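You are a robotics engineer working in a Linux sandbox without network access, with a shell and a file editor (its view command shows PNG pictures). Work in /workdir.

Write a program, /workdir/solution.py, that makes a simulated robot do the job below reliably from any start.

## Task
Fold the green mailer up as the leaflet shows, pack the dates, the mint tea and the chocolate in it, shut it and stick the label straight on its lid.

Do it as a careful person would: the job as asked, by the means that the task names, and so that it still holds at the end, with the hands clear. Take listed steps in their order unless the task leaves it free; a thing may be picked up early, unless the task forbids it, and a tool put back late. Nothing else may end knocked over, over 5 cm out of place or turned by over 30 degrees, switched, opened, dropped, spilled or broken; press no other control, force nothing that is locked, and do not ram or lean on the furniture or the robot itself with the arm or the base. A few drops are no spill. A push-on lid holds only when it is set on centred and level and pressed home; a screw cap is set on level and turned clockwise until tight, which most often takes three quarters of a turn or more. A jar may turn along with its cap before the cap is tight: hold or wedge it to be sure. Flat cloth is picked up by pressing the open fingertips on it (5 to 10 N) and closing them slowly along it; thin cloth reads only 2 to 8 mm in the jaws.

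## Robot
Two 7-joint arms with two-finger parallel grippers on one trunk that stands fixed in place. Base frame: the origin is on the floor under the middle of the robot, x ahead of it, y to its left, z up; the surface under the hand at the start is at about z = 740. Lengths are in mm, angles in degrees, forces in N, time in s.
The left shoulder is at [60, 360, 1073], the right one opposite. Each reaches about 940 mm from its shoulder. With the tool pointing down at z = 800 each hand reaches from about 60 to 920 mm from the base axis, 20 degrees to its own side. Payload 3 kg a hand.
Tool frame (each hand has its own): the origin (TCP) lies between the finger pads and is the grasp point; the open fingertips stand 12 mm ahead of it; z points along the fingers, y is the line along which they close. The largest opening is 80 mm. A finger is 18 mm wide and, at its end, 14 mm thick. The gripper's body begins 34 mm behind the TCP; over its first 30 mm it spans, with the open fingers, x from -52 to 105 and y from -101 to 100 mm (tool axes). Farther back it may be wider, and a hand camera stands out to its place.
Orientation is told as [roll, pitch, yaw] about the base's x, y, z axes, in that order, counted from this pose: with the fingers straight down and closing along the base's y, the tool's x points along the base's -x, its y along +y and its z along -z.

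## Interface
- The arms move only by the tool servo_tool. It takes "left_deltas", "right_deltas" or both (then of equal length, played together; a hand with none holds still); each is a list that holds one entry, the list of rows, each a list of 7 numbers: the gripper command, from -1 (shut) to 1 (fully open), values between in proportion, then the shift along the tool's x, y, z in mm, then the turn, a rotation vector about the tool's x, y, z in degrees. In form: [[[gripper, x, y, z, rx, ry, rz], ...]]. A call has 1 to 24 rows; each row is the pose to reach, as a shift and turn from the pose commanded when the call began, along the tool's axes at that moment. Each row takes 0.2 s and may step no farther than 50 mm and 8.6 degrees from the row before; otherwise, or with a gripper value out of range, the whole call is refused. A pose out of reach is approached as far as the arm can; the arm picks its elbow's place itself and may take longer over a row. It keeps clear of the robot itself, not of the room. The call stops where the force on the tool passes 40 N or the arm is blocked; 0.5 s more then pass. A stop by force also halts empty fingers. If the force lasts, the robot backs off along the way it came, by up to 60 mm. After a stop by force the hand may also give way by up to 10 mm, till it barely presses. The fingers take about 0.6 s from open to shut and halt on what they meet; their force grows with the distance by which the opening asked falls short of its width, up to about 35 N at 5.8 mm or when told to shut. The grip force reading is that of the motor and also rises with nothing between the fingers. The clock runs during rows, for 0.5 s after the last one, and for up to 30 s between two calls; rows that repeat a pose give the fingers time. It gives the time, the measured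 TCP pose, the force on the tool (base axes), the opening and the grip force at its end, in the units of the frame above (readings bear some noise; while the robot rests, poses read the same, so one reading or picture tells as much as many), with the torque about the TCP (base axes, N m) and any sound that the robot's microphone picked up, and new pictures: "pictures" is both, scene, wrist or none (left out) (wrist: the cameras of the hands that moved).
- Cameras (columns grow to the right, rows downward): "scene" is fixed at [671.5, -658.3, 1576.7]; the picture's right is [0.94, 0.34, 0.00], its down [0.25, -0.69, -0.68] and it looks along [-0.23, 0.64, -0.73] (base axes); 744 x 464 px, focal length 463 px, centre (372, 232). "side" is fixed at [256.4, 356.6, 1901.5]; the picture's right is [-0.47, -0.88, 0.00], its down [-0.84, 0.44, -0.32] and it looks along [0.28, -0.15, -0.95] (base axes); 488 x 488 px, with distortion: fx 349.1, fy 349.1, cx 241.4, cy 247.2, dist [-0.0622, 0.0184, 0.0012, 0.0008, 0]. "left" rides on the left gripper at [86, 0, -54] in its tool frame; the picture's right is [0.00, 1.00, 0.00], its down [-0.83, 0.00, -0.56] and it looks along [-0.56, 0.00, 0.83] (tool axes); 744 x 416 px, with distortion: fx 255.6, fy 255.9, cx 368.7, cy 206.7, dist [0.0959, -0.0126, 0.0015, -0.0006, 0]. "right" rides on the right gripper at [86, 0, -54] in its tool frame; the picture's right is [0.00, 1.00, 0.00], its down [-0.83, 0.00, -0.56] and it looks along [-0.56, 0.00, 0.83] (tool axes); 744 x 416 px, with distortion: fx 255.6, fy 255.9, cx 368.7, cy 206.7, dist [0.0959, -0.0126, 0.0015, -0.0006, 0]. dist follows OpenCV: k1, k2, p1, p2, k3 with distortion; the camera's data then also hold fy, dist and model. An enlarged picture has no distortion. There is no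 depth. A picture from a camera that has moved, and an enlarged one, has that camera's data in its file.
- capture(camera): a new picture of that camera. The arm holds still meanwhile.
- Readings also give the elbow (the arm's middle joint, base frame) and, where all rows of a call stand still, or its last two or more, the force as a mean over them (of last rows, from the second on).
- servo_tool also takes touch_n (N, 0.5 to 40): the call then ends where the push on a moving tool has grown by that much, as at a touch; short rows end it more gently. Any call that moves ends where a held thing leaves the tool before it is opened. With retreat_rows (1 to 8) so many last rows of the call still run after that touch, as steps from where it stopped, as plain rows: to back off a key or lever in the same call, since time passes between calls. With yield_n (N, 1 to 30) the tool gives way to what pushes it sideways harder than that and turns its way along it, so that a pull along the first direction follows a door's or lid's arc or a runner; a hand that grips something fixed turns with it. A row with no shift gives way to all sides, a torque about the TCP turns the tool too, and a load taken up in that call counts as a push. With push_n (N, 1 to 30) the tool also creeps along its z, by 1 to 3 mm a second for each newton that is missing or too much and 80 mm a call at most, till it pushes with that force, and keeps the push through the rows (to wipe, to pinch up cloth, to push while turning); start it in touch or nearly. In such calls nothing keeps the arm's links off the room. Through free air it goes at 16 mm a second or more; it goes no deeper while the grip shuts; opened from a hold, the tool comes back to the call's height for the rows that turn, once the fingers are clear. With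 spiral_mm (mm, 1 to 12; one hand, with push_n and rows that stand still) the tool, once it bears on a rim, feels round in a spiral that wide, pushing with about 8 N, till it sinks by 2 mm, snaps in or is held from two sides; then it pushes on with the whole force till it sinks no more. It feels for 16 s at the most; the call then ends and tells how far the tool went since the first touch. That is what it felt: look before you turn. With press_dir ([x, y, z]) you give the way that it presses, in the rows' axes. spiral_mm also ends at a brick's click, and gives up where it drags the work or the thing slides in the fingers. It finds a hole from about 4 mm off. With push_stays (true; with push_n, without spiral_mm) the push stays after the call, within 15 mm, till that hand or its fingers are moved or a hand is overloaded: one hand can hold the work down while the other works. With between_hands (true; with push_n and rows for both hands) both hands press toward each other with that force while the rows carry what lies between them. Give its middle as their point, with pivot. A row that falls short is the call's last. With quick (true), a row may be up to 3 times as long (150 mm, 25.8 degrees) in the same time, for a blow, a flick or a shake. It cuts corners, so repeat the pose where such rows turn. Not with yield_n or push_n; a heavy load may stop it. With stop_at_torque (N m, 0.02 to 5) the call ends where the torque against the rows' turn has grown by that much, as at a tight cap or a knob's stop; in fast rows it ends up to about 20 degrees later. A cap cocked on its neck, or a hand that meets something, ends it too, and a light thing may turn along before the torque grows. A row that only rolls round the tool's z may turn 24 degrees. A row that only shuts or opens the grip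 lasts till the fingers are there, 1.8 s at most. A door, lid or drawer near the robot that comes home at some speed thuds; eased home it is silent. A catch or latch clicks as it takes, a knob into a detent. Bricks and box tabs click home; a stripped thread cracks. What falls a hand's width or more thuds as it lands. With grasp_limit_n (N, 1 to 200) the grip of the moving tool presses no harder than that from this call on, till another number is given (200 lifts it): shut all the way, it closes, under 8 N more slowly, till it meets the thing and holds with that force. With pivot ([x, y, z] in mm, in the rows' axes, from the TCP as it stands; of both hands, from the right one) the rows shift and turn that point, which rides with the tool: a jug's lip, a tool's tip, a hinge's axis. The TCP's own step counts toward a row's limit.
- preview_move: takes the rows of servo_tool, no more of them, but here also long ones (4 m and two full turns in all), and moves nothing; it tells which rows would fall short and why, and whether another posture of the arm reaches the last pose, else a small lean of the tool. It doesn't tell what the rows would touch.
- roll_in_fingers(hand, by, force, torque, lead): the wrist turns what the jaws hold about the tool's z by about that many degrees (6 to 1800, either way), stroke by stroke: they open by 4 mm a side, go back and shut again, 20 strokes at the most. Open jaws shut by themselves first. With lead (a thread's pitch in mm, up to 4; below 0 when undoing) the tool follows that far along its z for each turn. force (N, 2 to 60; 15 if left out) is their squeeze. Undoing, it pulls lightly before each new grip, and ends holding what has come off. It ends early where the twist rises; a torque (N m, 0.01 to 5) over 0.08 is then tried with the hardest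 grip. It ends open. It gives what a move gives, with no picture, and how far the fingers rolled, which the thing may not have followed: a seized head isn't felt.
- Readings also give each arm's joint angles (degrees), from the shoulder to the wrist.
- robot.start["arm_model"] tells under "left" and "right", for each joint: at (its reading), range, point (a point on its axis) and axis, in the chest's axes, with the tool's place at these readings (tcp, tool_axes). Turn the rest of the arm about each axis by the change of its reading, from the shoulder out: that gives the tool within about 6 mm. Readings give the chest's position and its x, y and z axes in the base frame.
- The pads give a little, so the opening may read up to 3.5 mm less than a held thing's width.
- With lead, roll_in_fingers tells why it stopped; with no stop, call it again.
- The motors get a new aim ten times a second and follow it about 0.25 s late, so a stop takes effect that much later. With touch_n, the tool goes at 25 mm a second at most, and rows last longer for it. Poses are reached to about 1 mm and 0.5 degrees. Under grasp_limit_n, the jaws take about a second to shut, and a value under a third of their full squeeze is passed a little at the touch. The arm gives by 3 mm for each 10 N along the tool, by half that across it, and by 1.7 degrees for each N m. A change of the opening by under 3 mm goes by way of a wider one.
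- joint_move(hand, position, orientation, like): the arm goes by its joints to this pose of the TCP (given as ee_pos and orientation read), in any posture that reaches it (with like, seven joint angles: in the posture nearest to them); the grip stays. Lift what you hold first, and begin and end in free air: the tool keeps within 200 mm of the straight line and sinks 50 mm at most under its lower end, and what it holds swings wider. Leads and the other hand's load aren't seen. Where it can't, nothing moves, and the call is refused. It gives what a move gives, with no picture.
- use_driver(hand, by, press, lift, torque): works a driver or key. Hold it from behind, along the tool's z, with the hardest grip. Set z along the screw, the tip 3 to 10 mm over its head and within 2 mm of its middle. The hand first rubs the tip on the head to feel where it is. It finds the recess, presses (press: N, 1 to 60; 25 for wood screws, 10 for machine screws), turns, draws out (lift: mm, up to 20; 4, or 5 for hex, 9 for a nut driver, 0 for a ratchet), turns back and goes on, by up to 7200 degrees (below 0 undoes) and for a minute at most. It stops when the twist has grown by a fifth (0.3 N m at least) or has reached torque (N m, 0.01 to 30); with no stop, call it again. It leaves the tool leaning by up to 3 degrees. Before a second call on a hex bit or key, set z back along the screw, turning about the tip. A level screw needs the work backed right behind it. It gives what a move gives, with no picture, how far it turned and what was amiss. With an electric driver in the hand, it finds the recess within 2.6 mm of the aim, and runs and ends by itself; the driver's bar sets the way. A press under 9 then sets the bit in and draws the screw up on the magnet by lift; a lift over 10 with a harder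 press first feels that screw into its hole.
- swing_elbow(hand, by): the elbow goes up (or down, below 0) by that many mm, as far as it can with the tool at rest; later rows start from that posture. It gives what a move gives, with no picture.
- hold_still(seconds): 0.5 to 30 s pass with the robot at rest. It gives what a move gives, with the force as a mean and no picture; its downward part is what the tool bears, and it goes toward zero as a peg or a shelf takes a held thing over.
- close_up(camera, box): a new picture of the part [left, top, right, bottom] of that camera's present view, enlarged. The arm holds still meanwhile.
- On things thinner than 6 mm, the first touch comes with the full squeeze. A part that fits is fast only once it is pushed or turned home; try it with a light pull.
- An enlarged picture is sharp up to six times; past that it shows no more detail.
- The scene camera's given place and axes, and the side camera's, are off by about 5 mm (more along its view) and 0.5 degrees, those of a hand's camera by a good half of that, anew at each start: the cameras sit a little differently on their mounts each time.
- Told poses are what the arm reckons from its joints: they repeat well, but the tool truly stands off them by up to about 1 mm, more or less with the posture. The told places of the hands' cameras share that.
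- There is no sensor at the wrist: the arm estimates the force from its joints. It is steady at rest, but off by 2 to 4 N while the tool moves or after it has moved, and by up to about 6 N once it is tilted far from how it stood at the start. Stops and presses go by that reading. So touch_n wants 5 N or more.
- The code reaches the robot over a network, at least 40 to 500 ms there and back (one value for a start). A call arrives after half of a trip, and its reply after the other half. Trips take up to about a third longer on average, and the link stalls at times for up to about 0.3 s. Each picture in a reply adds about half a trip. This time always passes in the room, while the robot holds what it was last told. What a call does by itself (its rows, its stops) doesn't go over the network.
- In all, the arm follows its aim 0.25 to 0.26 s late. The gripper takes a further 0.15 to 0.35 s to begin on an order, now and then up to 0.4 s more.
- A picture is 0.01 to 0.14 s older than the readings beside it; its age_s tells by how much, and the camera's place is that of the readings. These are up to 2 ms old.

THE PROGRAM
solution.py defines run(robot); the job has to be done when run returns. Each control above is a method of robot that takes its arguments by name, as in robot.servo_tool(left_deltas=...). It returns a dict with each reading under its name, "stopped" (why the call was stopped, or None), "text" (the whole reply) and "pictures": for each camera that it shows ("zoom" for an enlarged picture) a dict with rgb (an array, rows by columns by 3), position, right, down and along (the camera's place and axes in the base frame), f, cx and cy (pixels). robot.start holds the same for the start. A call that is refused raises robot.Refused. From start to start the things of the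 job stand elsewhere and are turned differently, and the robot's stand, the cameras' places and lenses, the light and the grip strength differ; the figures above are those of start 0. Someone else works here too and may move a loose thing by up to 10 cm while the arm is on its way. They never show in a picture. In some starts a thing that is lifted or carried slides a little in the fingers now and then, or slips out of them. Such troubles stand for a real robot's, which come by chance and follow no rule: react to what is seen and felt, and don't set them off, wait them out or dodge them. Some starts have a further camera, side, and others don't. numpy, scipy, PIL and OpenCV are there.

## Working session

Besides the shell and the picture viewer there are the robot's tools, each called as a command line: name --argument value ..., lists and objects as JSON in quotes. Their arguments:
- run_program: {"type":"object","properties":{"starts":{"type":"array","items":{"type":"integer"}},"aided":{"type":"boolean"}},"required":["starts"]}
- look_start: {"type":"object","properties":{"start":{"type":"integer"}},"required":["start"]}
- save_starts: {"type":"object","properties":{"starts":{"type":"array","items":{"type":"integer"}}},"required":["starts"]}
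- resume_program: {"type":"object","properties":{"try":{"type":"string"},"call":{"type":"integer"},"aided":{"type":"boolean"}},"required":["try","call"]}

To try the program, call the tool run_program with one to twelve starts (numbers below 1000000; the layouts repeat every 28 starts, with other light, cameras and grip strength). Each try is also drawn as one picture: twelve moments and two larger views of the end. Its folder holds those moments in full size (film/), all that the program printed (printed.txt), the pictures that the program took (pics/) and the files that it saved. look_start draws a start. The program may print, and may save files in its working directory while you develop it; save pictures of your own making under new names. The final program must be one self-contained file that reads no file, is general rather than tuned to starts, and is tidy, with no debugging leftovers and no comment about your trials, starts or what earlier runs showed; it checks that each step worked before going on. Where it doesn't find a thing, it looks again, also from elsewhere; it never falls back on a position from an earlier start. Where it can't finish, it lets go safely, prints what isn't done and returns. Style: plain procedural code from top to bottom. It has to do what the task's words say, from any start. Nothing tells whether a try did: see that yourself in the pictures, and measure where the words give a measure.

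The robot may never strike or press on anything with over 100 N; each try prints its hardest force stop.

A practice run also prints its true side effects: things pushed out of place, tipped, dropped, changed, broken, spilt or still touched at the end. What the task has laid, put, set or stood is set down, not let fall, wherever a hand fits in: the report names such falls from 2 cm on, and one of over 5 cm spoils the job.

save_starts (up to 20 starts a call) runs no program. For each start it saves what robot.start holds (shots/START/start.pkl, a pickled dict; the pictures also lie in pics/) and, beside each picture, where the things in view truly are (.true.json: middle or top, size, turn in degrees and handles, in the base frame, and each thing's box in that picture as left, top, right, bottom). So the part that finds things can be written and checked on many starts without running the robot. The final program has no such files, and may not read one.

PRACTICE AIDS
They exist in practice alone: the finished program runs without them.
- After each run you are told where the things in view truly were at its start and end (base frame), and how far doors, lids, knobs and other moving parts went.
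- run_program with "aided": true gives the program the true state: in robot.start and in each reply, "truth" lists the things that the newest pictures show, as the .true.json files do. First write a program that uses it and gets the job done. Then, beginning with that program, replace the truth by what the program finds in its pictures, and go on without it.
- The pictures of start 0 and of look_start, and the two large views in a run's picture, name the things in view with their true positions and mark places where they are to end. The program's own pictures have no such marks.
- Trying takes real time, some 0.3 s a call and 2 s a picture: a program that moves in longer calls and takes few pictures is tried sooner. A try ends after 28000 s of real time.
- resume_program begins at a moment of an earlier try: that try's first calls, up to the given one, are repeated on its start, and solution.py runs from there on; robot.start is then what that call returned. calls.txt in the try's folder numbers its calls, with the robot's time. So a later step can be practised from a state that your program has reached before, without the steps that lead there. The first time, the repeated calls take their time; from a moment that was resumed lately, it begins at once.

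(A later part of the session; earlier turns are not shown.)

run_program --starts '[394750,774604,679299,385322,783825,521762,347123,259559,236045,716409,917955,617469]'

```text
start 394750: the program ran to its end; ended at 1021 s after 475 calls; force stops 0; side effects: none; picture: runs/095_start394750/film.png
truly, at the start (base frame, mm): green mailer middle [390.0, 9.0, 741.0], turned -77.0 degrees; dates middle [599.0, 434.0, 757.0], turned -7.0 degrees; green mailer inside top [394.0, 10.0, 743.0], turned -77.0 degrees; mint tea middle [589.0, 349.0, 757.0], turned -7.0 degrees; chocolate middle [579.0, 265.0, 757.0], turned -7.0 degrees; label middle [490.0, -306.0, 815.0], turned -82.0 degrees; label feeder middle [538.0, -299.0, 777.0], turned -82.0 degrees; green mailer right lid wing middle [586.0, -68.0, 741.0], turned to 0.0 degrees (shut 90.0, open 0.0); green mailer right back ear middle [502.0, -91.0, 741.0], turned to 0.0 degrees (shut 90.0, open 0.0); beige work board middle [589.0, 349.0, 744.0], turned -7.0 degrees; green mailer right inner wall middle [439.0, -204.0, 741.0], turned to 0.0 degrees (shut 90.0, open 0.0); green mailer right outer wall middle [422.0, -127.0, 741.0], turned to -0.0 degrees (shut 90.0, open 0.0); green mailer lid middle [560.0, 48.0, 741.0], turned to -0.0 degrees (shut 90.0, open 0.0); green mailer left lid wing middle [533.0, 164.0, 741.0], turned to 0.0 degrees (shut 90.0, open 0.0); green mailer back wall middle [476.0, 29.0, 741.0], turned to -0.0 degrees (shut 90.0, open 0.0); leaflet middle [830.0, 355.0, 873.0], turned -99.0 degrees
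truly, at the end (base frame, mm): green mailer middle [386.0, -5.0, 741.0], turned -81.0 degrees; dates middle [389.0, -2.0, 751.0], turned -81.0 degrees; green mailer inside top [390.0, -5.0, 743.0], turned -81.0 degrees; mint tea middle [391.0, -3.0, 767.0], turned -81.0 degrees; chocolate middle [390.0, -5.0, 783.0], turned -81.0 degrees; label middle [388.0, -20.0, 814.0], turned -80.0 degrees; green mailer left wall top middle [370.0, 93.0, 815.0], turned to 87.2 degrees (shut 90.0, open 0.0); green mailer right wall top middle [402.0, -104.0, 814.0], turned to 94.6 degrees (shut 90.0, open 0.0); green mailer left outer wall middle [369.0, 97.0, 778.0], turned to 89.6 degrees (shut 90.0, open 0.0); green mailer left back ear middle [397.0, 98.0, 776.0], turned to 89.5 degrees (shut 90.0, open 0.0); green mailer left lid wing middle [374.0, 83.0, 786.0], turned to 95.1 degrees (shut 90.0, open 0.0); green mailer left inner wall middle [370.0, 90.0, 779.0], turned to 92.2 degrees (shut 90.0, open 0.0); green mailer right outer wall middle [403.0, -108.0, 778.0], turned to 89.7 degrees (shut 90.0, open 0.0); green mailer right back ear middle [430.0, -100.0, 776.0], turned to 89.5 degrees (shut 90.0, open 0.0); green mailer right lid wing middle [403.0, -94.0, 785.0], turned to 94.3 degrees (shut 90.0, open 0.0); green mailer left front ear middle [338.0, 88.0, 778.0], turned to 89.4 degrees (shut 90.0, open 0.0)
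truly, parts that move: green mailer right lid wing turns from 90 (shut) to 0 (open) degrees: 0 at the start, -0.1 to 161.5 on the way, 94.3 at the end; green mailer right back ear turns from 90 (shut) to 0 (open) degrees: 0 at the start, -27.8 to 150.7 on the way, 89.5 at the end; green mailer right inner wall turns from 90 (shut) to 0 (open) degrees: 0 at the start, 0 to 109.5 on the way, 84.8 at the end; green mailer right outer wall turns from 90 (shut) to 0 (open) degrees: -0 at the start, -0 to 90.3 on the way, 89.7 at the end; green mailer lid turns from 90 (shut) to 0 (open) degrees: -0 at the start, -94.5 to 92.4 on the way, 91.6 at the end; green mailer left lid wing turns from 90 (shut) to 0 (open) degrees: 0 at the start, -0.4 to 162.4 on the way, 95.1 at the end; green mailer back wall turns from 90 (shut) to 0 (open) degrees: -0 at the start, -0 to 148 on the way, 91.1 at the end; green mailer left inner wall turns from 90 (shut) to 0 (open) degrees: 0 at the start, -0.1 to 110.9 on the way, 92.2 at the end
The label lies 0.7 degrees off square.
The mailer is folded, packed, shut and labelled.

start 774604: the program ran to its end; ended at 1075 s after 483 calls; force stops 0; side effects: none; picture: runs/095_start774604/film.png
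truly, at the start (base frame, mm): green mailer middle [566.0, -14.0, 741.0], turned -96.0 degrees; dates middle [754.0, 376.0, 757.0], turned -1.0 degrees; green mailer inside top [570.0, -15.0, 743.0], turned -96.0 degrees; mint tea middle [753.0, 291.0, 757.0], turned -1.0 degrees; chocolate middle [752.0, 206.0, 757.0], turned -1.0 degrees; label middle [609.0, -348.0, 815.0], turned -120.0 degrees; green mailer right outer wall middle [552.0, -153.0, 741.0], turned to -0.0 degrees (shut 90.0, open 0.0); green mailer right wall top middle [548.0, -193.0, 741.0], turned to 0.0 degrees (shut 90.0, open 0.0); green mailer right back ear middle [639.0, -145.0, 741.0], turned to 0.0 degrees (shut 90.0, open 0.0); green mailer right inner wall middle [543.0, -232.0, 741.0], turned to 0.0 degrees (shut 90.0, open 0.0); green mailer right front ear middle [467.0, -127.0, 741.0], turned to -0.0 degrees (shut 90.0, open 0.0); green mailer back wall middle [654.0, -23.0, 741.0], turned to -0.0 degrees (shut 90.0, open 0.0); green mailer right lid wing middle [726.0, -150.0, 741.0], turned to 0.0 degrees (shut 90.0, open 0.0); green mailer front wall middle [479.0, -5.0, 741.0], turned to -0.0 degrees (shut 90.0, open 0.0); label feeder middle [651.0, -372.0, 777.0], turned -120.0 degrees; green mailer lid middle [740.0, -32.0, 741.0], turned to -0.0 degrees (shut 90.0, open 0.0)
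truly, at the end (base frame, mm): green mailer middle [529.0, -35.0, 741.0], turned -86.0 degrees; dates middle [533.0, -30.0, 751.0], turned -86.0 degrees; green mailer inside top [533.0, -35.0, 743.0], turned -86.0 degrees; mint tea middle [534.0, -34.0, 767.0], turned -86.0 degrees; chocolate middle [534.0, -34.0, 783.0], turned -87.0 degrees; label middle [528.0, -49.0, 814.0], turned -85.0 degrees; green mailer right wall top middle [535.0, -135.0, 814.0], turned to 94.3 degrees (shut 90.0, open 0.0); green mailer left wall top middle [523.0, 65.0, 815.0], turned to 84.5 degrees (shut 90.0, open 0.0); green mailer right outer wall middle [535.0, -138.0, 778.0], turned to 89.7 degrees (shut 90.0, open 0.0); green mailer left outer wall middle [523.0, 68.0, 778.0], turned to 89.7 degrees (shut 90.0, open 0.0); green mailer right front ear middle [503.0, -137.0, 778.0], turned to 89.4 degrees (shut 90.0, open 0.0); green mailer right lid wing middle [537.0, -125.0, 785.0], turned to 94.1 degrees (shut 90.0, open 0.0); green mailer right inner wall middle [535.0, -131.0, 778.0], turned to 85.1 degrees (shut 90.0, open 0.0); green mailer left front ear middle [491.0, 63.0, 778.0], turned to 89.4 degrees (shut 90.0, open 0.0); green mailer left lid wing middle [526.0, 55.0, 786.0], turned to 95.0 degrees (shut 90.0, open 0.0); green mailer left inner wall middle [523.0, 61.0, 780.0], turned to 94.9 degrees (shut 90.0, open 0.0)
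truly, parts that move: green mailer right outer wall turns from 90 (shut) to 0 (open) degrees: -0 at the start, -0 to 90.4 on the way, 89.7 at the end; green mailer right wall top turns from 90 (shut) to 0 (open) degrees: 0 at the start, 0 to 94.9 on the way, 94.3 at the end; green mailer right back ear turns from 90 (shut) to 0 (open) degrees: 0 at the start, -27.8 to 146.5 on the way, 89.5 at the end; green mailer right inner wall turns from 90 (shut) to 0 (open) degrees: 0 at the start, 0 to 114.8 on the way, 85.1 at the end; green mailer right front ear turns from 90 (shut) to 0 (open) degrees: -0 at the start, -14 to 148.4 on the way, 89.4 at the end; green mailer back wall turns from 90 (shut) to 0 (open) degrees: -0 at the start, -0 to 148 on the way, 91.1 at the end; green mailer right lid wing turns from 90 (shut) to 0 (open) degrees: 0 at the start, 0 to 161.1 on the way, 94.1 at the end; green mailer front wall turns from 90 (shut) to 0 (open) degrees: -0 at the start, -0 to 143.1 on the way, 84.8 at the end
The label lies 1.3 degrees off square.
The mailer is folded, packed, shut and labelled.

start 679299: the program ran to its end; ended at 1341 s after 536 calls; force stops 0; side effects: none; picture: runs/095_start679299/film.png
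truly, at the start (base frame, mm): green mailer middle [559.0, 16.0, 741.0], turned -66.0 degrees; dates middle [624.0, 380.0, 757.0], turned 151.0 degrees; green mailer inside top [562.0, 18.0, 743.0], turned -66.0 degrees; mint tea middle [665.0, 455.0, 757.0], turned 151.0 degrees; chocolate middle [707.0, 529.0, 757.0], turned 151.0 degrees; label middle [650.0, -407.0, 815.0], turned -76.0 degrees; green mailer right front ear middle [531.0, -131.0, 741.0], turned to -0.0 degrees (shut 90.0, open 0.0); green mailer left inner wall middle [468.0, 215.0, 741.0], turned to 0.0 degrees (shut 90.0, open 0.0); green mailer front wall middle [479.0, -20.0, 741.0], turned to -0.0 degrees (shut 90.0, open 0.0); green mailer left wall top middle [484.0, 180.0, 741.0], turned to 0.0 degrees (shut 90.0, open 0.0); green mailer right outer wall middle [616.0, -111.0, 741.0], turned to -0.0 degrees (shut 90.0, open 0.0); beige work board middle [665.0, 455.0, 744.0], turned 151.0 degrees; green mailer left back ear middle [586.0, 164.0, 741.0], turned to 0.0 degrees (shut 90.0, open 0.0); green mailer right wall top middle [633.0, -148.0, 741.0], turned to 0.0 degrees (shut 90.0, open 0.0); green mailer left lid wing middle [667.0, 196.0, 741.0], turned to 0.0 degrees (shut 90.0, open 0.0); green mailer left outer wall middle [501.0, 144.0, 741.0], turned to -0.0 degrees (shut 90.0, open 0.0)
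truly, at the end (base frame, mm): green mailer middle [524.0, 55.0, 741.0], turned -92.0 degrees; dates middle [528.0, 58.0, 751.0], turned 88.0 degrees; mint tea middle [527.0, 54.0, 767.0], turned 88.0 degrees; chocolate middle [528.0, 54.0, 783.0], turned 89.0 degrees; label middle [522.0, 38.0, 814.0], turned -92.0 degrees; green mailer left wall top middle [528.0, 155.0, 815.0], turned to 85.8 degrees (shut 90.0, open 0.0); green mailer right wall top middle [521.0, -46.0, 814.0], turned to 94.5 degrees (shut 90.0, open 0.0); green mailer left outer wall middle [528.0, 158.0, 778.0], turned to 89.6 degrees (shut 90.0, open 0.0); green mailer right outer wall middle [521.0, -49.0, 778.0], turned to 89.7 degrees (shut 90.0, open 0.0); green mailer left front ear middle [496.0, 156.0, 778.0], turned to 89.4 degrees (shut 90.0, open 0.0); green mailer right front ear middle [489.0, -44.0, 778.0], turned to 89.4 degrees (shut 90.0, open 0.0); green mailer left lid wing middle [530.0, 144.0, 785.0], turned to 94.3 degrees (shut 90.0, open 0.0); green mailer left inner wall middle [528.0, 151.0, 779.0], turned to 93.6 degrees (shut 90.0, open 0.0); green mailer right lid wing middle [524.0, -35.0, 786.0], turned to 95.9 degrees (shut 90.0, open 0.0); green mailer right inner wall middle [521.0, -42.0, 778.0], turned to 84.9 degrees (shut 90.0, open 0.0); green mailer left back ear middle [556.0, 154.0, 776.0], turned to 89.5 degrees (shut 90.0, open 0.0)
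truly, parts that move: green mailer right front ear turns from 90 (shut) to 0 (open) degrees: -0 at the start, -17.2 to 148.9 on the way, 89.4 at the end; green mailer left inner wall turns from 90 (shut) to 0 (open) degrees: 0 at the start, -0.1 to 110 on the way, 93.6 at the end; green mailer front wall turns from 90 (shut) to 0 (open) degrees: -0 at the start, -0 to 144.3 on the way, 84.8 at the end; green mailer left wall top turns from 90 (shut) to 0 (open) degrees: 0 at the start, -0.6 to 95 on the way, 85.8 at the end; green mailer right outer wall turns from 90 (shut) to 0 (open) degrees: -0 at the start, -0 to 90.4 on the way, 89.7 at the end; green mailer left back ear turns from 90 (shut) to 0 (open) degrees: 0 at the start, -27.8 to 145.7 on the way, 89.5 at the end; green mailer right wall top turns from 90 (shut) to 0 (open) degrees: 0 at the start, 0 to 95 on the way, 94.5 at the end; green mailer left lid wing turns from 90 (shut) to 0 (open) degrees: 0 at the start, -6.7 to 162.3 on the way, 94.3 at the end
Setback in raising the front wall: the front stands at 2 degrees
Setback in folding the left ears: the left front ear stands at 32 degrees
The label lies 0.1 degrees off square.
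The mailer is folded, packed, shut and labelled.

start 385322: the program ran to its end; ended at 1192 s after 486 calls; force stops 0; side effects: parcel dates on the floor; parcel dates was dropped, not set down; dates was let fall 74 cm into its place; picture: runs/095_start385322/film.png
truly, at the start (base frame, mm): green mailer middle [539.0, -32.0, 741.0], turned -76.0 degrees; dates middle [529.0, 437.0, 757.0], turned 36.0 degrees; green mailer inside top [543.0, -31.0, 743.0], turned -76.0 degrees; mint tea middle [579.0, 369.0, 757.0], turned 36.0 degrees; chocolate middle [630.0, 300.0, 757.0], turned 36.0 degrees; label middle [573.0, -436.0, 815.0], turned -73.0 degrees; green mailer right outer wall middle [574.0, -168.0, 741.0], turned to -0.0 degrees (shut 90.0, open 0.0); green mailer right front ear middle [486.0, -173.0, 741.0], turned to -0.0 degrees (shut 90.0, open 0.0); green mailer front wall middle [454.0, -54.0, 741.0], turned to -0.0 degrees (shut 90.0, open 0.0); green mailer left inner wall middle [485.0, 180.0, 741.0], turned to 0.0 degrees (shut 90.0, open 0.0); green mailer right back ear middle [653.0, -130.0, 741.0], turned to 0.0 degrees (shut 90.0, open 0.0); green mailer right wall top middle [584.0, -206.0, 741.0], turned to 0.0 degrees (shut 90.0, open 0.0); green mailer back wall middle [624.0, -10.0, 741.0], turned to -0.0 degrees (shut 90.0, open 0.0); beige work board middle [579.0, 369.0, 744.0], turned 36.0 degrees; green mailer right inner wall middle [593.0, -244.0, 741.0], turned to 0.0 degrees (shut 90.0, open 0.0); green mailer left wall top middle [494.0, 142.0, 741.0], turned to 0.0 degrees (shut 90.0, open 0.0)
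truly, at the end (base frame, mm): 
truly, parts that move: green mailer right outer wall turns from 90 (shut) to 0 (open) degrees: -0 at the start, -0 to 90.3 on the way, 89.6 at the end; green mailer right front ear turns from 90 (shut) to 0 (open) degrees: -0 at the start, -17.4 to 147.4 on the way, 89.4 at the end; green mailer front wall turns from 90 (shut) to 0 (open) degrees: -0 at the start, -0 to 144.3 on the way, 86.1 at the end; green mailer left inner wall turns from 90 (shut) to 0 (open) degrees: 0 at the start, -0.1 to 110.2 on the way, 89.5 at the end; green mailer right back ear turns from 90 (shut) to 0 (open) degrees: 0 at the start, -27.8 to 146.7 on the way, 89.4 at the end; green mailer right wall top turns from 90 (shut) to 0 (open) degrees: 0 at the start, 0 to 88.9 on the way, 87.4 at the end; green mailer back wall turns from 90 (shut) to 0 (open) degrees: -0 at the start, -0 to 148.1 on the way, 83.1 at the end; green mailer right inner wall turns from 90 (shut) to 0 (open) degrees: 0 at the start, 0 to 109.5 on the way, 92 at the end
Setback in packing the dates: stopped in row 13 (left hand): the force on the tool changed by as much as was asked; the commanded pose now lies on the row's line, as far along as the tool got
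Setback in packing the dates: the dates was not found
Setback in packing the dates: the dates was not found
Setback in packing the dates: the dates was not found
Setback in packing the dates: the dates was not found
Setback in packing the dates: the dates was not found
Not done: packing the dates; packing the mint tea; packing the chocolate; changing hands; shutting the lid; sticking the label on; pressing the label down

start 783825: the program ran to its end; ended at 1054 s after 495 calls; force stops 0; side effects: none; picture: runs/095_start783825/film.png
truly, at the start (base frame, mm): green mailer middle [571.0, 132.0, 741.0], turned 127.0 degrees; dates middle [627.0, 370.0, 757.0], turned -166.0 degrees; green mailer inside top [568.0, 129.0, 743.0], turned 127.0 degrees; mint tea middle [607.0, 453.0, 757.0], turned -166.0 degrees; chocolate middle [587.0, 535.0, 757.0], turned -166.0 degrees; label middle [519.0, -329.0, 815.0], turned -100.0 degrees; green mailer left lid wing middle [503.0, -67.0, 741.0], turned to 0.0 degrees (shut 90.0, open 0.0); green mailer lid middle [431.0, 27.0, 741.0], turned to -0.0 degrees (shut 90.0, open 0.0); green mailer left back ear middle [575.0, -19.0, 741.0], turned to 0.0 degrees (shut 90.0, open 0.0); green mailer tuck flap middle [365.0, -22.0, 741.0], turned to -0.0 degrees (shut 90.0, open 0.0); green mailer back wall middle [501.0, 79.0, 741.0], turned to -0.0 degrees (shut 90.0, open 0.0); green mailer left outer wall middle [655.0, 19.0, 741.0], turned to -0.0 degrees (shut 90.0, open 0.0); green mailer left wall top middle [679.0, -13.0, 741.0], turned to 0.0 degrees (shut 90.0, open 0.0); green mailer right inner wall middle [441.0, 307.0, 741.0], turned to 0.0 degrees (shut 90.0, open 0.0); green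 mailer left inner wall middle [702.0, -44.0, 741.0], turned to 0.0 degrees (shut 90.0, open 0.0); green mailer right lid wing middle [361.0, 123.0, 741.0], turned to 0.0 degrees (shut 90.0, open 0.0)
truly, at the end (base frame, mm): green mailer middle [459.0, 26.0, 741.0], turned -91.0 degrees; green mailer inside top [463.0, 26.0, 743.0], turned -91.0 degrees; chocolate middle [465.0, 26.0, 783.0], turned 88.0 degrees; label middle [458.0, 11.0, 814.0], turned -91.0 degrees; green mailer right wall top middle [457.0, -74.0, 814.0], turned to 94.3 degrees (shut 90.0, open 0.0); green mailer left wall top middle [462.0, 126.0, 815.0], turned to 86.8 degrees (shut 90.0, open 0.0); green mailer right outer wall middle [457.0, -77.0, 778.0], turned to 89.7 degrees (shut 90.0, open 0.0); green mailer left outer wall middle [462.0, 130.0, 778.0], turned to 89.6 degrees (shut 90.0, open 0.0); green mailer right front ear middle [425.0, -73.0, 778.0], turned to 89.4 degrees (shut 90.0, open 0.0); green mailer right lid wing middle [459.0, -64.0, 785.0], turned to 94.1 degrees (shut 90.0, open 0.0); green mailer left front ear middle [430.0, 127.0, 778.0], turned to 89.4 degrees (shut 90.0, open 0.0); green mailer left lid wing middle [464.0, 116.0, 785.0], turned to 93.6 degrees (shut 90.0, open 0.0); green mailer right inner wall middle [457.0, -70.0, 778.0], turned to 85.1 degrees (shut 90.0, open 0.0); green mailer left inner wall middle [461.0, 123.0, 779.0], turned to 92.7 degrees (shut 90.0, open 0.0); green mailer right back ear middle [485.0, -75.0, 776.0], turned to 89.5 degrees (shut 90.0, open 0.0); green mailer left back ear middle [490.0, 126.0, 776.0], turned to 89.5 degrees (shut 90.0, open 0.0)
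truly, parts that move: green mailer left lid wing turns from 90 (shut) to 0 (open) degrees: 0 at the start, -9.8 to 162.2 on the way, 93.6 at the end; green mailer lid turns from 90 (shut) to 0 (open) degrees: -0 at the start, -94.9 to 93.6 on the way, 91.6 at the end; green mailer left back ear turns from 90 (shut) to 0 (open) degrees: 0 at the start, -27.7 to 147.3 on the way, 89.5 at the end; green mailer tuck flap turns from 90 (shut) to 0 (open) degrees: -0 at the start, -0 to 99.5 on the way, 87.9 at the end; green mailer back wall turns from 90 (shut) to 0 (open) degrees: -0 at the start, -0 to 147.7 on the way, 91.1 at the end; green mailer left outer wall turns from 90 (shut) to 0 (open) degrees: -0 at the start, -0.4 to 90.3 on the way, 89.6 at the end; green mailer left wall top turns from 90 (shut) to 0 (open) degrees: 0 at the start, -0.6 to 90.3 on the way, 86.8 at the end; green mailer right inner wall turns from 90 (shut) to 0 (open) degrees: 0 at the start, 0 to 111.5 on the way, 85.1 at the end
The label lies 0.2 degrees off square.
The mailer is folded, packed, shut and labelled.

start 521762: the program ran to its end; ended at 1066 s after 490 calls; force stops 0; side effects: none; picture: runs/095_start521762/film.png
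truly, at the start (base frame, mm): green mailer middle [595.0, 56.0, 741.0], turned -72.0 degrees; dates middle [630.0, 407.0, 757.0], turned -83.0 degrees; green mailer inside top [599.0, 57.0, 743.0], turned -72.0 degrees; mint tea middle [546.0, 396.0, 757.0], turned -83.0 degrees; chocolate middle [461.0, 385.0, 757.0], turned -83.0 degrees; label middle [527.0, -306.0, 815.0], turned -85.0 degrees; beige work board middle [546.0, 396.0, 744.0], turned -83.0 degrees; green mailer left inner wall middle [529.0, 264.0, 741.0], turned to 0.0 degrees (shut 90.0, open 0.0); green mailer left wall top middle [541.0, 227.0, 741.0], turned to 0.0 degrees (shut 90.0, open 0.0); green mailer right front ear middle [550.0, -88.0, 741.0], turned to -0.0 degrees (shut 90.0, open 0.0); green mailer front wall middle [511.0, 29.0, 741.0], turned to -0.0 degrees (shut 90.0, open 0.0); green mailer left outer wall middle [553.0, 189.0, 741.0], turned to -0.0 degrees (shut 90.0, open 0.0); green mailer left front ear middle [475.0, 146.0, 741.0], turned to -0.0 degrees (shut 90.0, open 0.0); green mailer right outer wall middle [637.0, -78.0, 741.0], turned to -0.0 degrees (shut 90.0, open 0.0); green mailer right wall top middle [649.0, -116.0, 741.0], turned to 0.0 degrees (shut 90.0, open 0.0); label feeder middle [575.0, -301.0, 777.0], turned -85.0 degrees
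truly, at the end (base frame, mm): green mailer middle [479.0, 31.0, 741.0], turned -90.0 degrees; dates middle [485.0, 33.0, 751.0], turned -90.0 degrees; green mailer inside top [483.0, 31.0, 743.0], turned -90.0 degrees; mint tea middle [483.0, 31.0, 767.0], turned -90.0 degrees; chocolate middle [484.0, 31.0, 783.0], turned -90.0 degrees; label middle [477.0, 16.0, 814.0], turned -88.0 degrees; green mailer left wall top middle [479.0, 131.0, 815.0], turned to 86.5 degrees (shut 90.0, open 0.0); green mailer right wall top middle [480.0, -69.0, 815.0], turned to 87.4 degrees (shut 90.0, open 0.0); green mailer left outer wall middle [478.0, 135.0, 778.0], turned to 89.6 degrees (shut 90.0, open 0.0); green mailer right outer wall middle [480.0, -72.0, 778.0], turned to 89.6 degrees (shut 90.0, open 0.0); green mailer left front ear middle [446.0, 131.0, 779.0], turned to 89.4 degrees (shut 90.0, open 0.0); green mailer left lid wing middle [481.0, 122.0, 785.0], turned to 93.4 degrees (shut 90.0, open 0.0); green mailer right front ear middle [447.0, -69.0, 779.0], turned to 89.4 degrees (shut 90.0, open 0.0); green mailer left inner wall middle [479.0, 128.0, 779.0], turned to 92.9 degrees (shut 90.0, open 0.0); green mailer right lid wing middle [482.0, -59.0, 785.0], turned to 93.9 degrees (shut 90.0, open 0.0); green mailer right inner wall middle [480.0, -65.0, 779.0], turned to 92.0 degrees (shut 90.0, open 0.0)
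truly, parts that move: green mailer left inner wall turns from 90 (shut) to 0 (open) degrees: 0 at the start, -0.1 to 107.9 on the way, 92.9 at the end; green mailer left wall top turns from 90 (shut) to 0 (open) degrees: 0 at the start, -0.6 to 91 on the way, 86.5 at the end; green mailer right front ear turns from 90 (shut) to 0 (open) degrees: -0 at the start, -16.5 to 147.9 on the way, 89.4 at the end; green mailer front wall turns from 90 (shut) to 0 (open) degrees: -0 at the start, -0 to 144 on the way, 83.7 at the end; green mailer left outer wall turns from 90 (shut) to 0 (open) degrees: -0 at the start, -0.1 to 90.4 on the way, 89.6 at the end; green mailer left front ear turns from 90 (shut) to 0 (open) degrees: -0 at the start, -16.5 to 147.5 on the way, 89.4 at the end; green mailer right outer wall turns from 90 (shut) to 0 (open) degrees: -0 at the start, -0 to 90.4 on the way, 89.6 at the end; green mailer right wall top turns from 90 (shut) to 0 (open) degrees: 0 at the start, 0 to 90.2 on the way, 87.4 at the end
The label lies 1.1 degrees off square.
The mailer is folded, packed, shut and labelled.

start 347123: the program ran to its end; ended at 1075 s after 493 calls; force stops 0; side effects: none; picture: runs/095_start347123/film.png
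truly, at the start (base frame, mm): green mailer middle [523.0, -4.0, 741.0], turned -116.0 degrees; dates middle [614.0, 397.0, 757.0], turned -113.0 degrees; green mailer inside top [527.0, -6.0, 743.0], turned -116.0 degrees; mint tea middle [535.0, 429.0, 757.0], turned -113.0 degrees; chocolate middle [457.0, 462.0, 757.0], turned -113.0 degrees; label middle [538.0, -263.0, 815.0], turned -115.0 degrees; beige work board middle [535.0, 429.0, 744.0], turned -113.0 degrees; green mailer right back ear middle [547.0, -153.0, 741.0], turned to 0.0 degrees (shut 90.0, open 0.0); green mailer right outer wall middle [461.0, -130.0, 741.0], turned to -0.0 degrees (shut 90.0, open 0.0); green mailer back wall middle [602.0, -43.0, 741.0], turned to -0.0 degrees (shut 90.0, open 0.0); green mailer right wall top middle [444.0, -166.0, 741.0], turned to 0.0 degrees (shut 90.0, open 0.0); label feeder middle [581.0, -283.0, 777.0], turned -115.0 degrees; green mailer right lid wing middle [626.0, -188.0, 741.0], turned to 0.0 degrees (shut 90.0, open 0.0); green mailer lid middle [680.0, -81.0, 741.0], turned to -0.0 degrees (shut 90.0, open 0.0); green mailer right front ear middle [391.0, -76.0, 741.0], turned to -0.0 degrees (shut 90.0, open 0.0); green mailer right inner wall middle [427.0, -200.0, 741.0], turned to 0.0 degrees (shut 90.0, open 0.0)
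truly, at the end (base frame, mm): green mailer middle [448.0, 57.0, 741.0], turned -91.0 degrees; dates middle [454.0, 61.0, 751.0], turned -91.0 degrees; green mailer inside top [452.0, 57.0, 743.0], turned -91.0 degrees; mint tea middle [453.0, 57.0, 767.0], turned 89.0 degrees; label middle [447.0, 43.0, 814.0], turned -89.0 degrees; green mailer left wall top middle [451.0, 157.0, 815.0], turned to 85.4 degrees (shut 90.0, open 0.0); green mailer right wall top middle [446.0, -43.0, 814.0], turned to 94.3 degrees (shut 90.0, open 0.0); green mailer left outer wall middle [451.0, 161.0, 778.0], turned to 89.6 degrees (shut 90.0, open 0.0); green mailer right outer wall middle [446.0, -46.0, 778.0], turned to 89.7 degrees (shut 90.0, open 0.0); green mailer left front ear middle [419.0, 158.0, 778.0], turned to 89.4 degrees (shut 90.0, open 0.0); green mailer right front ear middle [414.0, -42.0, 778.0], turned to 89.4 degrees (shut 90.0, open 0.0); green mailer left lid wing middle [453.0, 147.0, 785.0], turned to 94.1 degrees (shut 90.0, open 0.0); green mailer left inner wall middle [450.0, 154.0, 779.0], turned to 94.0 degrees (shut 90.0, open 0.0); green mailer right lid wing middle [449.0, -33.0, 785.0], turned to 94.4 degrees (shut 90.0, open 0.0); green mailer right inner wall middle [446.0, -39.0, 778.0], turned to 85.2 degrees (shut 90.0, open 0.0); green mailer left back ear middle [479.0, 157.0, 776.0], turned to 89.5 degrees (shut 90.0, open 0.0)
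truly, parts that move: green mailer right back ear turns from 90 (shut) to 0 (open) degrees: 0 at the start, -27.6 to 149 on the way, 89.5 at the end; green mailer right outer wall turns from 90 (shut) to 0 (open) degrees: -0 at the start, -0 to 90.4 on the way, 89.7 at the end; green mailer back wall turns from 90 (shut) to 0 (open) degrees: -0 at the start, -0 to 147.7 on the way, 91.1 at the end; green mailer right wall top turns from 90 (shut) to 0 (open) degrees: 0 at the start, 0 to 95 on the way, 94.3 at the end; green mailer right lid wing turns from 90 (shut) to 0 (open) degrees: 0 at the start, 0 to 161.5 on the way, 94.4 at the end; green mailer lid turns from 90 (shut) to 0 (open) degrees: -0 at the start, -94.5 to 94.9 on the way, 91.6 at the end; green mailer right front ear turns from 90 (shut) to 0 (open) degrees: -0 at the start, -18.8 to 147 on the way, 89.4 at the end; green mailer right inner wall turns from 90 (shut) to 0 (open) degrees: 0 at the start, -0.1 to 109.5 on the way, 85.2 at the end
The label lies 2.4 degrees off square.
The mailer is folded, packed, shut and labelled.

start 259559: the program ran to its end; ended at 1085 s after 518 calls; force stops 0; side effects: none; picture: runs/095_start259559/film.png
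truly, at the start (base frame, mm): green mailer middle [525.0, -3.0, 741.0], turned -74.0 degrees; dates middle [472.0, 378.0, 757.0], turned 105.0 degrees; green mailer inside top [528.0, -2.0, 743.0], turned -74.0 degrees; mint tea middle [554.0, 401.0, 757.0], turned 105.0 degrees; chocolate middle [636.0, 423.0, 757.0], turned 105.0 degrees; label middle [566.0, -367.0, 815.0], turned -102.0 degrees; green mailer front wall middle [440.0, -27.0, 741.0], turned to -0.0 degrees (shut 90.0, open 0.0); green mailer right front ear middle [475.0, -145.0, 741.0], turned to -0.0 degrees (shut 90.0, open 0.0); green mailer right outer wall middle [563.0, -138.0, 741.0], turned to -0.0 degrees (shut 90.0, open 0.0); green mailer right wall top middle [574.0, -176.0, 741.0], turned to 0.0 degrees (shut 90.0, open 0.0); green mailer back wall middle [609.0, 21.0, 741.0], turned to -0.0 degrees (shut 90.0, open 0.0); green mailer right back ear middle [641.0, -97.0, 741.0], turned to 0.0 degrees (shut 90.0, open 0.0); green mailer left front ear middle [408.0, 91.0, 741.0], turned to -0.0 degrees (shut 90.0, open 0.0); green mailer right inner wall middle [585.0, -213.0, 741.0], turned to 0.0 degrees (shut 90.0, open 0.0); green mailer left outer wall middle [486.0, 132.0, 741.0], turned to -0.0 degrees (shut 90.0, open 0.0); green mailer left inner wall middle [464.0, 207.0, 741.0], turned to 0.0 degrees (shut 90.0, open 0.0)
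truly, at the end (base frame, mm): green mailer middle [489.0, 27.0, 741.0], turned -91.0 degrees; green mailer inside top [493.0, 27.0, 743.0], turned -91.0 degrees; mint tea middle [493.0, 26.0, 767.0], turned 89.0 degrees; chocolate middle [493.0, 25.0, 783.0], turned 89.0 degrees; label middle [488.0, 11.0, 814.0], turned -91.0 degrees; green mailer right wall top middle [487.0, -73.0, 814.0], turned to 94.3 degrees (shut 90.0, open 0.0); green mailer left wall top middle [491.0, 127.0, 815.0], turned to 86.0 degrees (shut 90.0, open 0.0); green mailer right outer wall middle [487.0, -77.0, 778.0], turned to 89.7 degrees (shut 90.0, open 0.0); green mailer left outer wall middle [491.0, 130.0, 778.0], turned to 89.6 degrees (shut 90.0, open 0.0); green mailer right front ear middle [455.0, -73.0, 778.0], turned to 89.4 degrees (shut 90.0, open 0.0); green mailer right lid wing middle [489.0, -63.0, 785.0], turned to 94.6 degrees (shut 90.0, open 0.0); green mailer left front ear middle [459.0, 128.0, 778.0], turned to 89.4 degrees (shut 90.0, open 0.0); green mailer left lid wing middle [494.0, 117.0, 785.0], turned to 94.0 degrees (shut 90.0, open 0.0); green mailer right inner wall middle [487.0, -69.0, 778.0], turned to 85.1 degrees (shut 90.0, open 0.0); green mailer left inner wall middle [491.0, 123.0, 779.0], turned to 93.4 degrees (shut 90.0, open 0.0); green mailer right back ear middle [515.0, -74.0, 776.0], turned to 89.5 degrees (shut 90.0, open 0.0)
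truly, parts that move: green mailer front wall turns from 90 (shut) to 0 (open) degrees: -0 at the start, -0 to 144 on the way, 84.8 at the end; green mailer right front ear turns from 90 (shut) to 0 (open) degrees: -0 at the start, -16.7 to 148.7 on the way, 89.4 at the end; green mailer right outer wall turns from 90 (shut) to 0 (open) degrees: -0 at the start, -0 to 90.4 on the way, 89.7 at the end; green mailer right wall top turns from 90 (shut) to 0 (open) degrees: 0 at the start, 0 to 95 on the way, 94.3 at the end; green mailer back wall turns from 90 (shut) to 0 (open) degrees: -0 at the start, -0 to 148.2 on the way, 91.1 at the end; green mailer right back ear turns from 90 (shut) to 0 (open) degrees: 0 at the start, -27.8 to 150 on the way, 89.5 at the end; green mailer left front ear turns from 90 (shut) to 0 (open) degrees: -0 at the start, -16.7 to 150 on the way, 89.4 at the end; green mailer right inner wall turns from 90 (shut) to 0 (open) degrees: 0 at the start, 0 to 110.2 on the way, 85.1 at the end
Setback in raising the front wall: the front stands at 7 degrees
The label lies 0.3 degrees off square.
The mailer is folded, packed, shut and labelled.

start 236045: the program ran to its end; ended at 1209 s after 531 calls; force stops 0; side effects: none; picture: runs/095_start236045/film.png
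truly, at the start (base frame, mm): green mailer middle [445.0, 16.0, 741.0], turned -88.0 degrees; dates middle [592.0, 603.0, 757.0], turned -13.0 degrees; green mailer inside top [449.0, 16.0, 743.0], turned -88.0 degrees; mint tea middle [573.0, 520.0, 757.0], turned -13.0 degrees; chocolate middle [553.0, 438.0, 757.0], turned -13.0 degrees; label middle [482.0, -319.0, 815.0], turned -104.0 degrees; green mailer back wall middle [533.0, 19.0, 741.0], turned to -0.0 degrees (shut 90.0, open 0.0); green mailer right back ear middle [535.0, -104.0, 741.0], turned to 0.0 degrees (shut 90.0, open 0.0); green mailer right lid wing middle [622.0, -97.0, 741.0], turned to 0.0 degrees (shut 90.0, open 0.0); green mailer lid middle [619.0, 22.0, 741.0], turned to -0.0 degrees (shut 90.0, open 0.0); green mailer right outer wall middle [449.0, -124.0, 741.0], turned to -0.0 degrees (shut 90.0, open 0.0); green mailer tuck flap middle [702.0, 25.0, 741.0], turned to -0.0 degrees (shut 90.0, open 0.0); green mailer right wall top middle [451.0, -164.0, 741.0], turned to 0.0 degrees (shut 90.0, open 0.0); green mailer left back ear middle [527.0, 142.0, 741.0], turned to 0.0 degrees (shut 90.0, open 0.0); green mailer left lid wing middle [614.0, 141.0, 741.0], turned to 0.0 degrees (shut 90.0, open 0.0); green mailer right inner wall middle [452.0, -202.0, 741.0], turned to 0.0 degrees (shut 90.0, open 0.0)
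truly, at the end (base frame, mm): green mailer middle [468.0, 26.0, 741.0], turned -91.0 degrees; green mailer inside top [472.0, 26.0, 743.0], turned -91.0 degrees; mint tea middle [471.0, 25.0, 767.0], turned -90.0 degrees; chocolate middle [471.0, 23.0, 783.0], turned -91.0 degrees; label middle [468.0, 11.0, 814.0], turned -92.0 degrees; green mailer left wall top middle [470.0, 127.0, 815.0], turned to 85.9 degrees (shut 90.0, open 0.0); green mailer right wall top middle [467.0, -74.0, 814.0], turned to 91.9 degrees (shut 90.0, open 0.0); green mailer left outer wall middle [470.0, 130.0, 778.0], turned to 89.6 degrees (shut 90.0, open 0.0); green mailer left front ear middle [438.0, 127.0, 779.0], turned to 89.4 degrees (shut 90.0, open 0.0); green mailer right outer wall middle [467.0, -77.0, 778.0], turned to 89.6 degrees (shut 90.0, open 0.0); green mailer left lid wing middle [472.0, 116.0, 786.0], turned to 94.9 degrees (shut 90.0, open 0.0); green mailer left inner wall middle [470.0, 123.0, 779.0], turned to 93.6 degrees (shut 90.0, open 0.0); green mailer right front ear middle [434.0, -73.0, 779.0], turned to 89.4 degrees (shut 90.0, open 0.0); green mailer right lid wing middle [469.0, -64.0, 785.0], turned to 94.1 degrees (shut 90.0, open 0.0); green mailer right inner wall middle [467.0, -70.0, 779.0], turned to 87.5 degrees (shut 90.0, open 0.0); green mailer left back ear middle [498.0, 126.0, 776.0], turned to 89.5 degrees (shut 90.0, open 0.0)
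truly, parts that move: green mailer back wall turns from 90 (shut) to 0 (open) degrees: -0 at the start, -0 to 147.5 on the way, 91.1 at the end; green mailer right back ear turns from 90 (shut) to 0 (open) degrees: 0 at the start, -27.1 to 144.5 on the way, 89.5 at the end; green mailer right lid wing turns from 90 (shut) to 0 (open) degrees: 0 at the start, 0 to 161.1 on the way, 94.1 at the end; green mailer lid turns from 90 (shut) to 0 (open) degrees: -0 at the start, -92.9 to 93 on the way, 91.6 at the end; green mailer right outer wall turns from 90 (shut) to 0 (open) degrees: -0 at the start, -0 to 90.4 on the way, 89.6 at the end; green mailer tuck flap turns from 90 (shut) to 0 (open) degrees: -0 at the start, -2.2 to 98.9 on the way, 87.9 at the end; green mailer right wall top turns from 90 (shut) to 0 (open) degrees: 0 at the start, 0 to 94.2 on the way, 91.9 at the end; green mailer left back ear turns from 90 (shut) to 0 (open) degrees: 0 at the start, -27.1 to 150.8 on the way, 89.5 at the end
Setback in packing the dates: stopped in row 17 (left hand): the held thing left the tool; the commanded pose is now the measured one
Setback in packing the dates: stopped in row 10 (left hand): the held thing left the tool; the commanded pose is now the measured one
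The label lies 0.6 degrees off square.
The mailer is folded, packed, shut and labelled.

start 716409: the program ran to its end; ended at 1055 s after 473 calls; force stops 0; side effects: none; picture: runs/095_start716409/film.png
truly, at the start (base frame, mm): green mailer middle [429.0, 51.0, 741.0], turned -73.0 degrees; dates middle [588.0, 315.0, 757.0], turned -164.0 degrees; green mailer inside top [433.0, 52.0, 743.0], turned -73.0 degrees; mint tea middle [565.0, 397.0, 757.0], turned -164.0 degrees; chocolate middle [541.0, 478.0, 757.0], turned -164.0 degrees; label middle [449.0, -333.0, 815.0], turned -82.0 degrees; beige work board middle [565.0, 397.0, 744.0], turned -164.0 degrees; green mailer right outer wall middle [471.0, -83.0, 741.0], turned to -0.0 degrees (shut 90.0, open 0.0); green mailer right wall top middle [483.0, -121.0, 741.0], turned to 0.0 degrees (shut 90.0, open 0.0); green mailer right back ear middle [548.0, -41.0, 741.0], turned to 0.0 degrees (shut 90.0, open 0.0); green mailer right inner wall middle [494.0, -158.0, 741.0], turned to 0.0 degrees (shut 90.0, open 0.0); green mailer right front ear middle [383.0, -92.0, 741.0], turned to -0.0 degrees (shut 90.0, open 0.0); green mailer back wall middle [514.0, 77.0, 741.0], turned to -0.0 degrees (shut 90.0, open 0.0); green mailer right lid wing middle [630.0, -11.0, 741.0], turned to 0.0 degrees (shut 90.0, open 0.0); green mailer front wall middle [346.0, 25.0, 741.0], turned to -0.0 degrees (shut 90.0, open 0.0); green mailer left lid wing middle [560.0, 216.0, 741.0], turned to 0.0 degrees (shut 90.0, open 0.0)
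truly, at the end (base frame, mm): green mailer middle [450.0, -12.0, 741.0], turned -85.0 degrees; dates middle [454.0, -8.0, 751.0], turned 94.0 degrees; mint tea middle [454.0, -11.0, 767.0], turned 95.0 degrees; chocolate middle [455.0, -11.0, 783.0], turned 95.0 degrees; label middle [450.0, -26.0, 814.0], turned -85.0 degrees; green mailer left wall top middle [442.0, 88.0, 815.0], turned to 85.1 degrees (shut 90.0, open 0.0); green mailer right wall top middle [458.0, -112.0, 814.0], turned to 94.2 degrees (shut 90.0, open 0.0); green mailer left outer wall middle [442.0, 91.0, 778.0], turned to 89.6 degrees (shut 90.0, open 0.0); green mailer right outer wall middle [458.0, -115.0, 778.0], turned to 89.7 degrees (shut 90.0, open 0.0); green mailer left front ear middle [410.0, 85.0, 778.0], turned to 89.4 degrees (shut 90.0, open 0.0); green mailer right front ear middle [426.0, -114.0, 778.0], turned to 89.4 degrees (shut 90.0, open 0.0); green mailer right lid wing middle [460.0, -102.0, 785.0], turned to 94.0 degrees (shut 90.0, open 0.0); green mailer left lid wing middle [445.0, 78.0, 785.0], turned to 94.5 degrees (shut 90.0, open 0.0); green mailer left inner wall middle [442.0, 84.0, 779.0], turned to 94.3 degrees (shut 90.0, open 0.0); green mailer right inner wall middle [458.0, -108.0, 778.0], turned to 85.2 degrees (shut 90.0, open 0.0); green mailer left back ear middle [470.0, 90.0, 776.0], turned to 89.5 degrees (shut 90.0, open 0.0)
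truly, parts that move: green mailer right outer wall turns from 90 (shut) to 0 (open) degrees: -0 at the start, -0 to 90.3 on the way, 89.7 at the end; green mailer right wall top turns from 90 (shut) to 0 (open) degrees: 0 at the start, 0 to 94.7 on the way, 94.2 at the end; green mailer right back ear turns from 90 (shut) to 0 (open) degrees: 0 at the start, -27.8 to 146.7 on the way, 89.5 at the end; green mailer right inner wall turns from 90 (shut) to 0 (open) degrees: 0 at the start, 0 to 109.5 on the way, 85.2 at the end; green mailer right front ear turns from 90 (shut) to 0 (open) degrees: -0 at the start, -17.8 to 147.6 on the way, 89.4 at the end; green mailer back wall turns from 90 (shut) to 0 (open) degrees: -0 at the start, -0 to 148.1 on the way, 91.1 at the end; green mailer right lid wing turns from 90 (shut) to 0 (open) degrees: 0 at the start, 0 to 160.9 on the way, 94 at the end; green mailer front wall turns from 90 (shut) to 0 (open) degrees: -0 at the start, -0 to 144.5 on the way, 84.7 at the end
The label lies 0.4 degrees off square.
The mailer is folded, packed, shut and labelled.

start 917955: the program ran to its end; ended at 1116 s after 494 calls; force stops 0; side effects: none; picture: runs/095_start917955/film.png
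truly, at the start (base frame, mm): green mailer middle [530.0, 12.0, 741.0], turned -78.0 degrees; dates middle [496.0, 490.0, 757.0], turned 23.0 degrees; green mailer inside top [534.0, 13.0, 743.0], turned -78.0 degrees; mint tea middle [529.0, 412.0, 757.0], turned 23.0 degrees; chocolate middle [561.0, 333.0, 757.0], turned 23.0 degrees; label middle [590.0, -355.0, 815.0], turned -106.0 degrees; green mailer right outer wall middle [560.0, -125.0, 741.0], turned to -0.0 degrees (shut 90.0, open 0.0); beige work board middle [529.0, 412.0, 744.0], turned 23.0 degrees; green mailer right wall top middle [568.0, -164.0, 741.0], turned to 0.0 degrees (shut 90.0, open 0.0); green mailer right front ear middle [472.0, -126.0, 741.0], turned to -0.0 degrees (shut 90.0, open 0.0); green mailer right back ear middle [641.0, -90.0, 741.0], turned to 0.0 degrees (shut 90.0, open 0.0); green mailer right inner wall middle [577.0, -202.0, 741.0], turned to 0.0 degrees (shut 90.0, open 0.0); green mailer front wall middle [445.0, -7.0, 741.0], turned to -0.0 degrees (shut 90.0, open 0.0); green mailer back wall middle [617.0, 31.0, 741.0], turned to -0.0 degrees (shut 90.0, open 0.0); green mailer left inner wall middle [484.0, 226.0, 741.0], turned to 0.0 degrees (shut 90.0, open 0.0); green mailer right lid wing middle [725.0, -68.0, 741.0], turned to 0.0 degrees (shut 90.0, open 0.0)
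truly, at the end (base frame, mm): green mailer middle [487.0, -10.0, 741.0], turned -80.0 degrees; dates middle [491.0, -5.0, 751.0], turned -80.0 degrees; green mailer inside top [491.0, -10.0, 743.0], turned -80.0 degrees; mint tea middle [491.0, -7.0, 767.0], turned -80.0 degrees; chocolate middle [491.0, -9.0, 783.0], turned -80.0 degrees; label middle [489.0, -25.0, 814.0], turned -81.0 degrees; green mailer right wall top middle [505.0, -109.0, 815.0], turned to 87.5 degrees (shut 90.0, open 0.0); green mailer left wall top middle [470.0, 88.0, 815.0], turned to 85.9 degrees (shut 90.0, open 0.0); green mailer right outer wall middle [505.0, -112.0, 778.0], turned to 89.6 degrees (shut 90.0, open 0.0); green mailer left outer wall middle [470.0, 92.0, 778.0], turned to 89.6 degrees (shut 90.0, open 0.0); green mailer right front ear middle [472.0, -115.0, 779.0], turned to 89.4 degrees (shut 90.0, open 0.0); green mailer left front ear middle [438.0, 83.0, 779.0], turned to 89.4 degrees (shut 90.0, open 0.0); green mailer right lid wing middle [505.0, -99.0, 785.0], turned to 93.7 degrees (shut 90.0, open 0.0); green mailer right inner wall middle [504.0, -105.0, 779.0], turned to 91.9 degrees (shut 90.0, open 0.0); green mailer left lid wing middle [474.0, 78.0, 786.0], turned to 95.0 degrees (shut 90.0, open 0.0); green mailer left inner wall middle [471.0, 85.0, 779.0], turned to 93.5 degrees (shut 90.0, open 0.0)
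truly, parts that move: green mailer right outer wall turns from 90 (shut) to 0 (open) degrees: -0 at the start, -0 to 90.3 on the way, 89.6 at the end; green mailer right wall top turns from 90 (shut) to 0 (open) degrees: 0 at the start, 0 to 90.3 on the way, 87.5 at the end; green mailer right front ear turns from 90 (shut) to 0 (open) degrees: -0 at the start, -19.2 to 145.9 on the way, 89.4 at the end; green mailer right back ear turns from 90 (shut) to 0 (open) degrees: 0 at the start, -26.4 to 150.6 on the way, 89.5 at the end; green mailer right inner wall turns from 90 (shut) to 0 (open) degrees: 0 at the start, 0 to 112.8 on the way, 91.9 at the end; green mailer front wall turns from 90 (shut) to 0 (open) degrees: -0 at the start, -0 to 145.1 on the way, 83.2 at the end; green mailer back wall turns from 90 (shut) to 0 (open) degrees: -0 at the start, -0 to 147.3 on the way, 91.1 at the end; green mailer left inner wall turns from 90 (shut) to 0 (open) degrees: 0 at the start, -0.2 to 113 on the way, 93.5 at the end
The label lies 0.8 degrees off square.
The mailer is folded, packed, shut and labelled.

start 617469: the program ran to its end; ended at 1050 s after 477 calls; force stops 0; side effects: none; picture: runs/095_start617469/film.png
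truly, at the start (base frame, mm): green mailer middle [556.0, 11.0, 741.0], turned -118.0 degrees; dates middle [583.0, 441.0, 757.0], turned -32.0 degrees; green mailer inside top [559.0, 9.0, 743.0], turned -118.0 degrees; mint tea middle [537.0, 369.0, 757.0], turned -32.0 degrees; chocolate middle [492.0, 297.0, 757.0], turned -32.0 degrees; label middle [538.0, -418.0, 815.0], turned -110.0 degrees; green mailer right front ear middle [422.0, -58.0, 741.0], turned to -0.0 degrees (shut 90.0, open 0.0); green mailer right outer wall middle [491.0, -113.0, 741.0], turned to -0.0 degrees (shut 90.0, open 0.0); green mailer right wall top middle [472.0, -148.0, 741.0], turned to 0.0 degrees (shut 90.0, open 0.0); green mailer right inner wall middle [454.0, -183.0, 741.0], turned to 0.0 degrees (shut 90.0, open 0.0); green mailer front wall middle [478.0, 52.0, 741.0], turned to -0.0 degrees (shut 90.0, open 0.0); beige work board middle [537.0, 369.0, 744.0], turned -32.0 degrees; green mailer right back ear middle [575.0, -138.0, 741.0], turned to 0.0 degrees (shut 90.0, open 0.0); green mailer back wall middle [634.0, -30.0, 741.0], turned to -0.0 degrees (shut 90.0, open 0.0); green mailer left front ear middle [536.0, 160.0, 741.0], turned to -0.0 degrees (shut 90.0, open 0.0); green mailer right lid wing middle [654.0, -174.0, 741.0], turned to 0.0 degrees (shut 90.0, open 0.0)
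truly, at the end (base frame, mm): green mailer middle [458.0, -56.0, 741.0], turned -86.0 degrees; dates middle [463.0, -52.0, 751.0], turned -86.0 degrees; mint tea middle [463.0, -54.0, 767.0], turned -86.0 degrees; chocolate middle [463.0, -55.0, 783.0], turned -86.0 degrees; label middle [460.0, -69.0, 814.0], turned -86.0 degrees; green mailer right wall top middle [466.0, -156.0, 814.0], turned to 94.5 degrees (shut 90.0, open 0.0); green mailer left wall top middle [451.0, 44.0, 815.0], turned to 85.0 degrees (shut 90.0, open 0.0); green mailer right outer wall middle [466.0, -159.0, 778.0], turned to 89.7 degrees (shut 90.0, open 0.0); green mailer left outer wall middle [450.0, 48.0, 778.0], turned to 89.6 degrees (shut 90.0, open 0.0); green mailer right front ear middle [434.0, -158.0, 778.0], turned to 89.4 degrees (shut 90.0, open 0.0); green mailer right lid wing middle [467.0, -145.0, 785.0], turned to 93.8 degrees (shut 90.0, open 0.0); green mailer left front ear middle [419.0, 42.0, 778.0], turned to 89.4 degrees (shut 90.0, open 0.0); green mailer left lid wing middle [454.0, 34.0, 786.0], turned to 95.3 degrees (shut 90.0, open 0.0); green mailer left inner wall middle [451.0, 41.0, 779.0], turned to 94.4 degrees (shut 90.0, open 0.0); green mailer right inner wall middle [465.0, -152.0, 778.0], turned to 84.9 degrees (shut 90.0, open 0.0); green mailer left back ear middle [478.0, 46.0, 776.0], turned to 89.5 degrees (shut 90.0, open 0.0)
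truly, parts that move: green mailer right front ear turns from 90 (shut) to 0 (open) degrees: -0 at the start, -19.9 to 151.5 on the way, 89.4 at the end; green mailer right outer wall turns from 90 (shut) to 0 (open) degrees: -0 at the start, -0 to 90.4 on the way, 89.7 at the end; green mailer right wall top turns from 90 (shut) to 0 (open) degrees: 0 at the start, 0 to 94.7 on the way, 94.5 at the end; green mailer right inner wall turns from 90 (shut) to 0 (open) degrees: 0 at the start, 0 to 109.8 on the way, 84.9 at the end; green mailer front wall turns from 90 (shut) to 0 (open) degrees: -0 at the start, -0 to 145.3 on the way, 84.8 at the end; green mailer right back ear turns from 90 (shut) to 0 (open) degrees: 0 at the start, -27.8 to 146.3 on the way, 89.5 at the end; green mailer back wall turns from 90 (shut) to 0 (open) degrees: -0 at the start, -0 to 148.1 on the way, 91.1 at the end; green mailer left front ear turns from 90 (shut) to 0 (open) degrees: -0 at the start, -19.9 to 147.4 on the way, 89.4 at the end
The label lies 0.2 degrees off square.
The mailer is folded, packed, shut and labelled.
```

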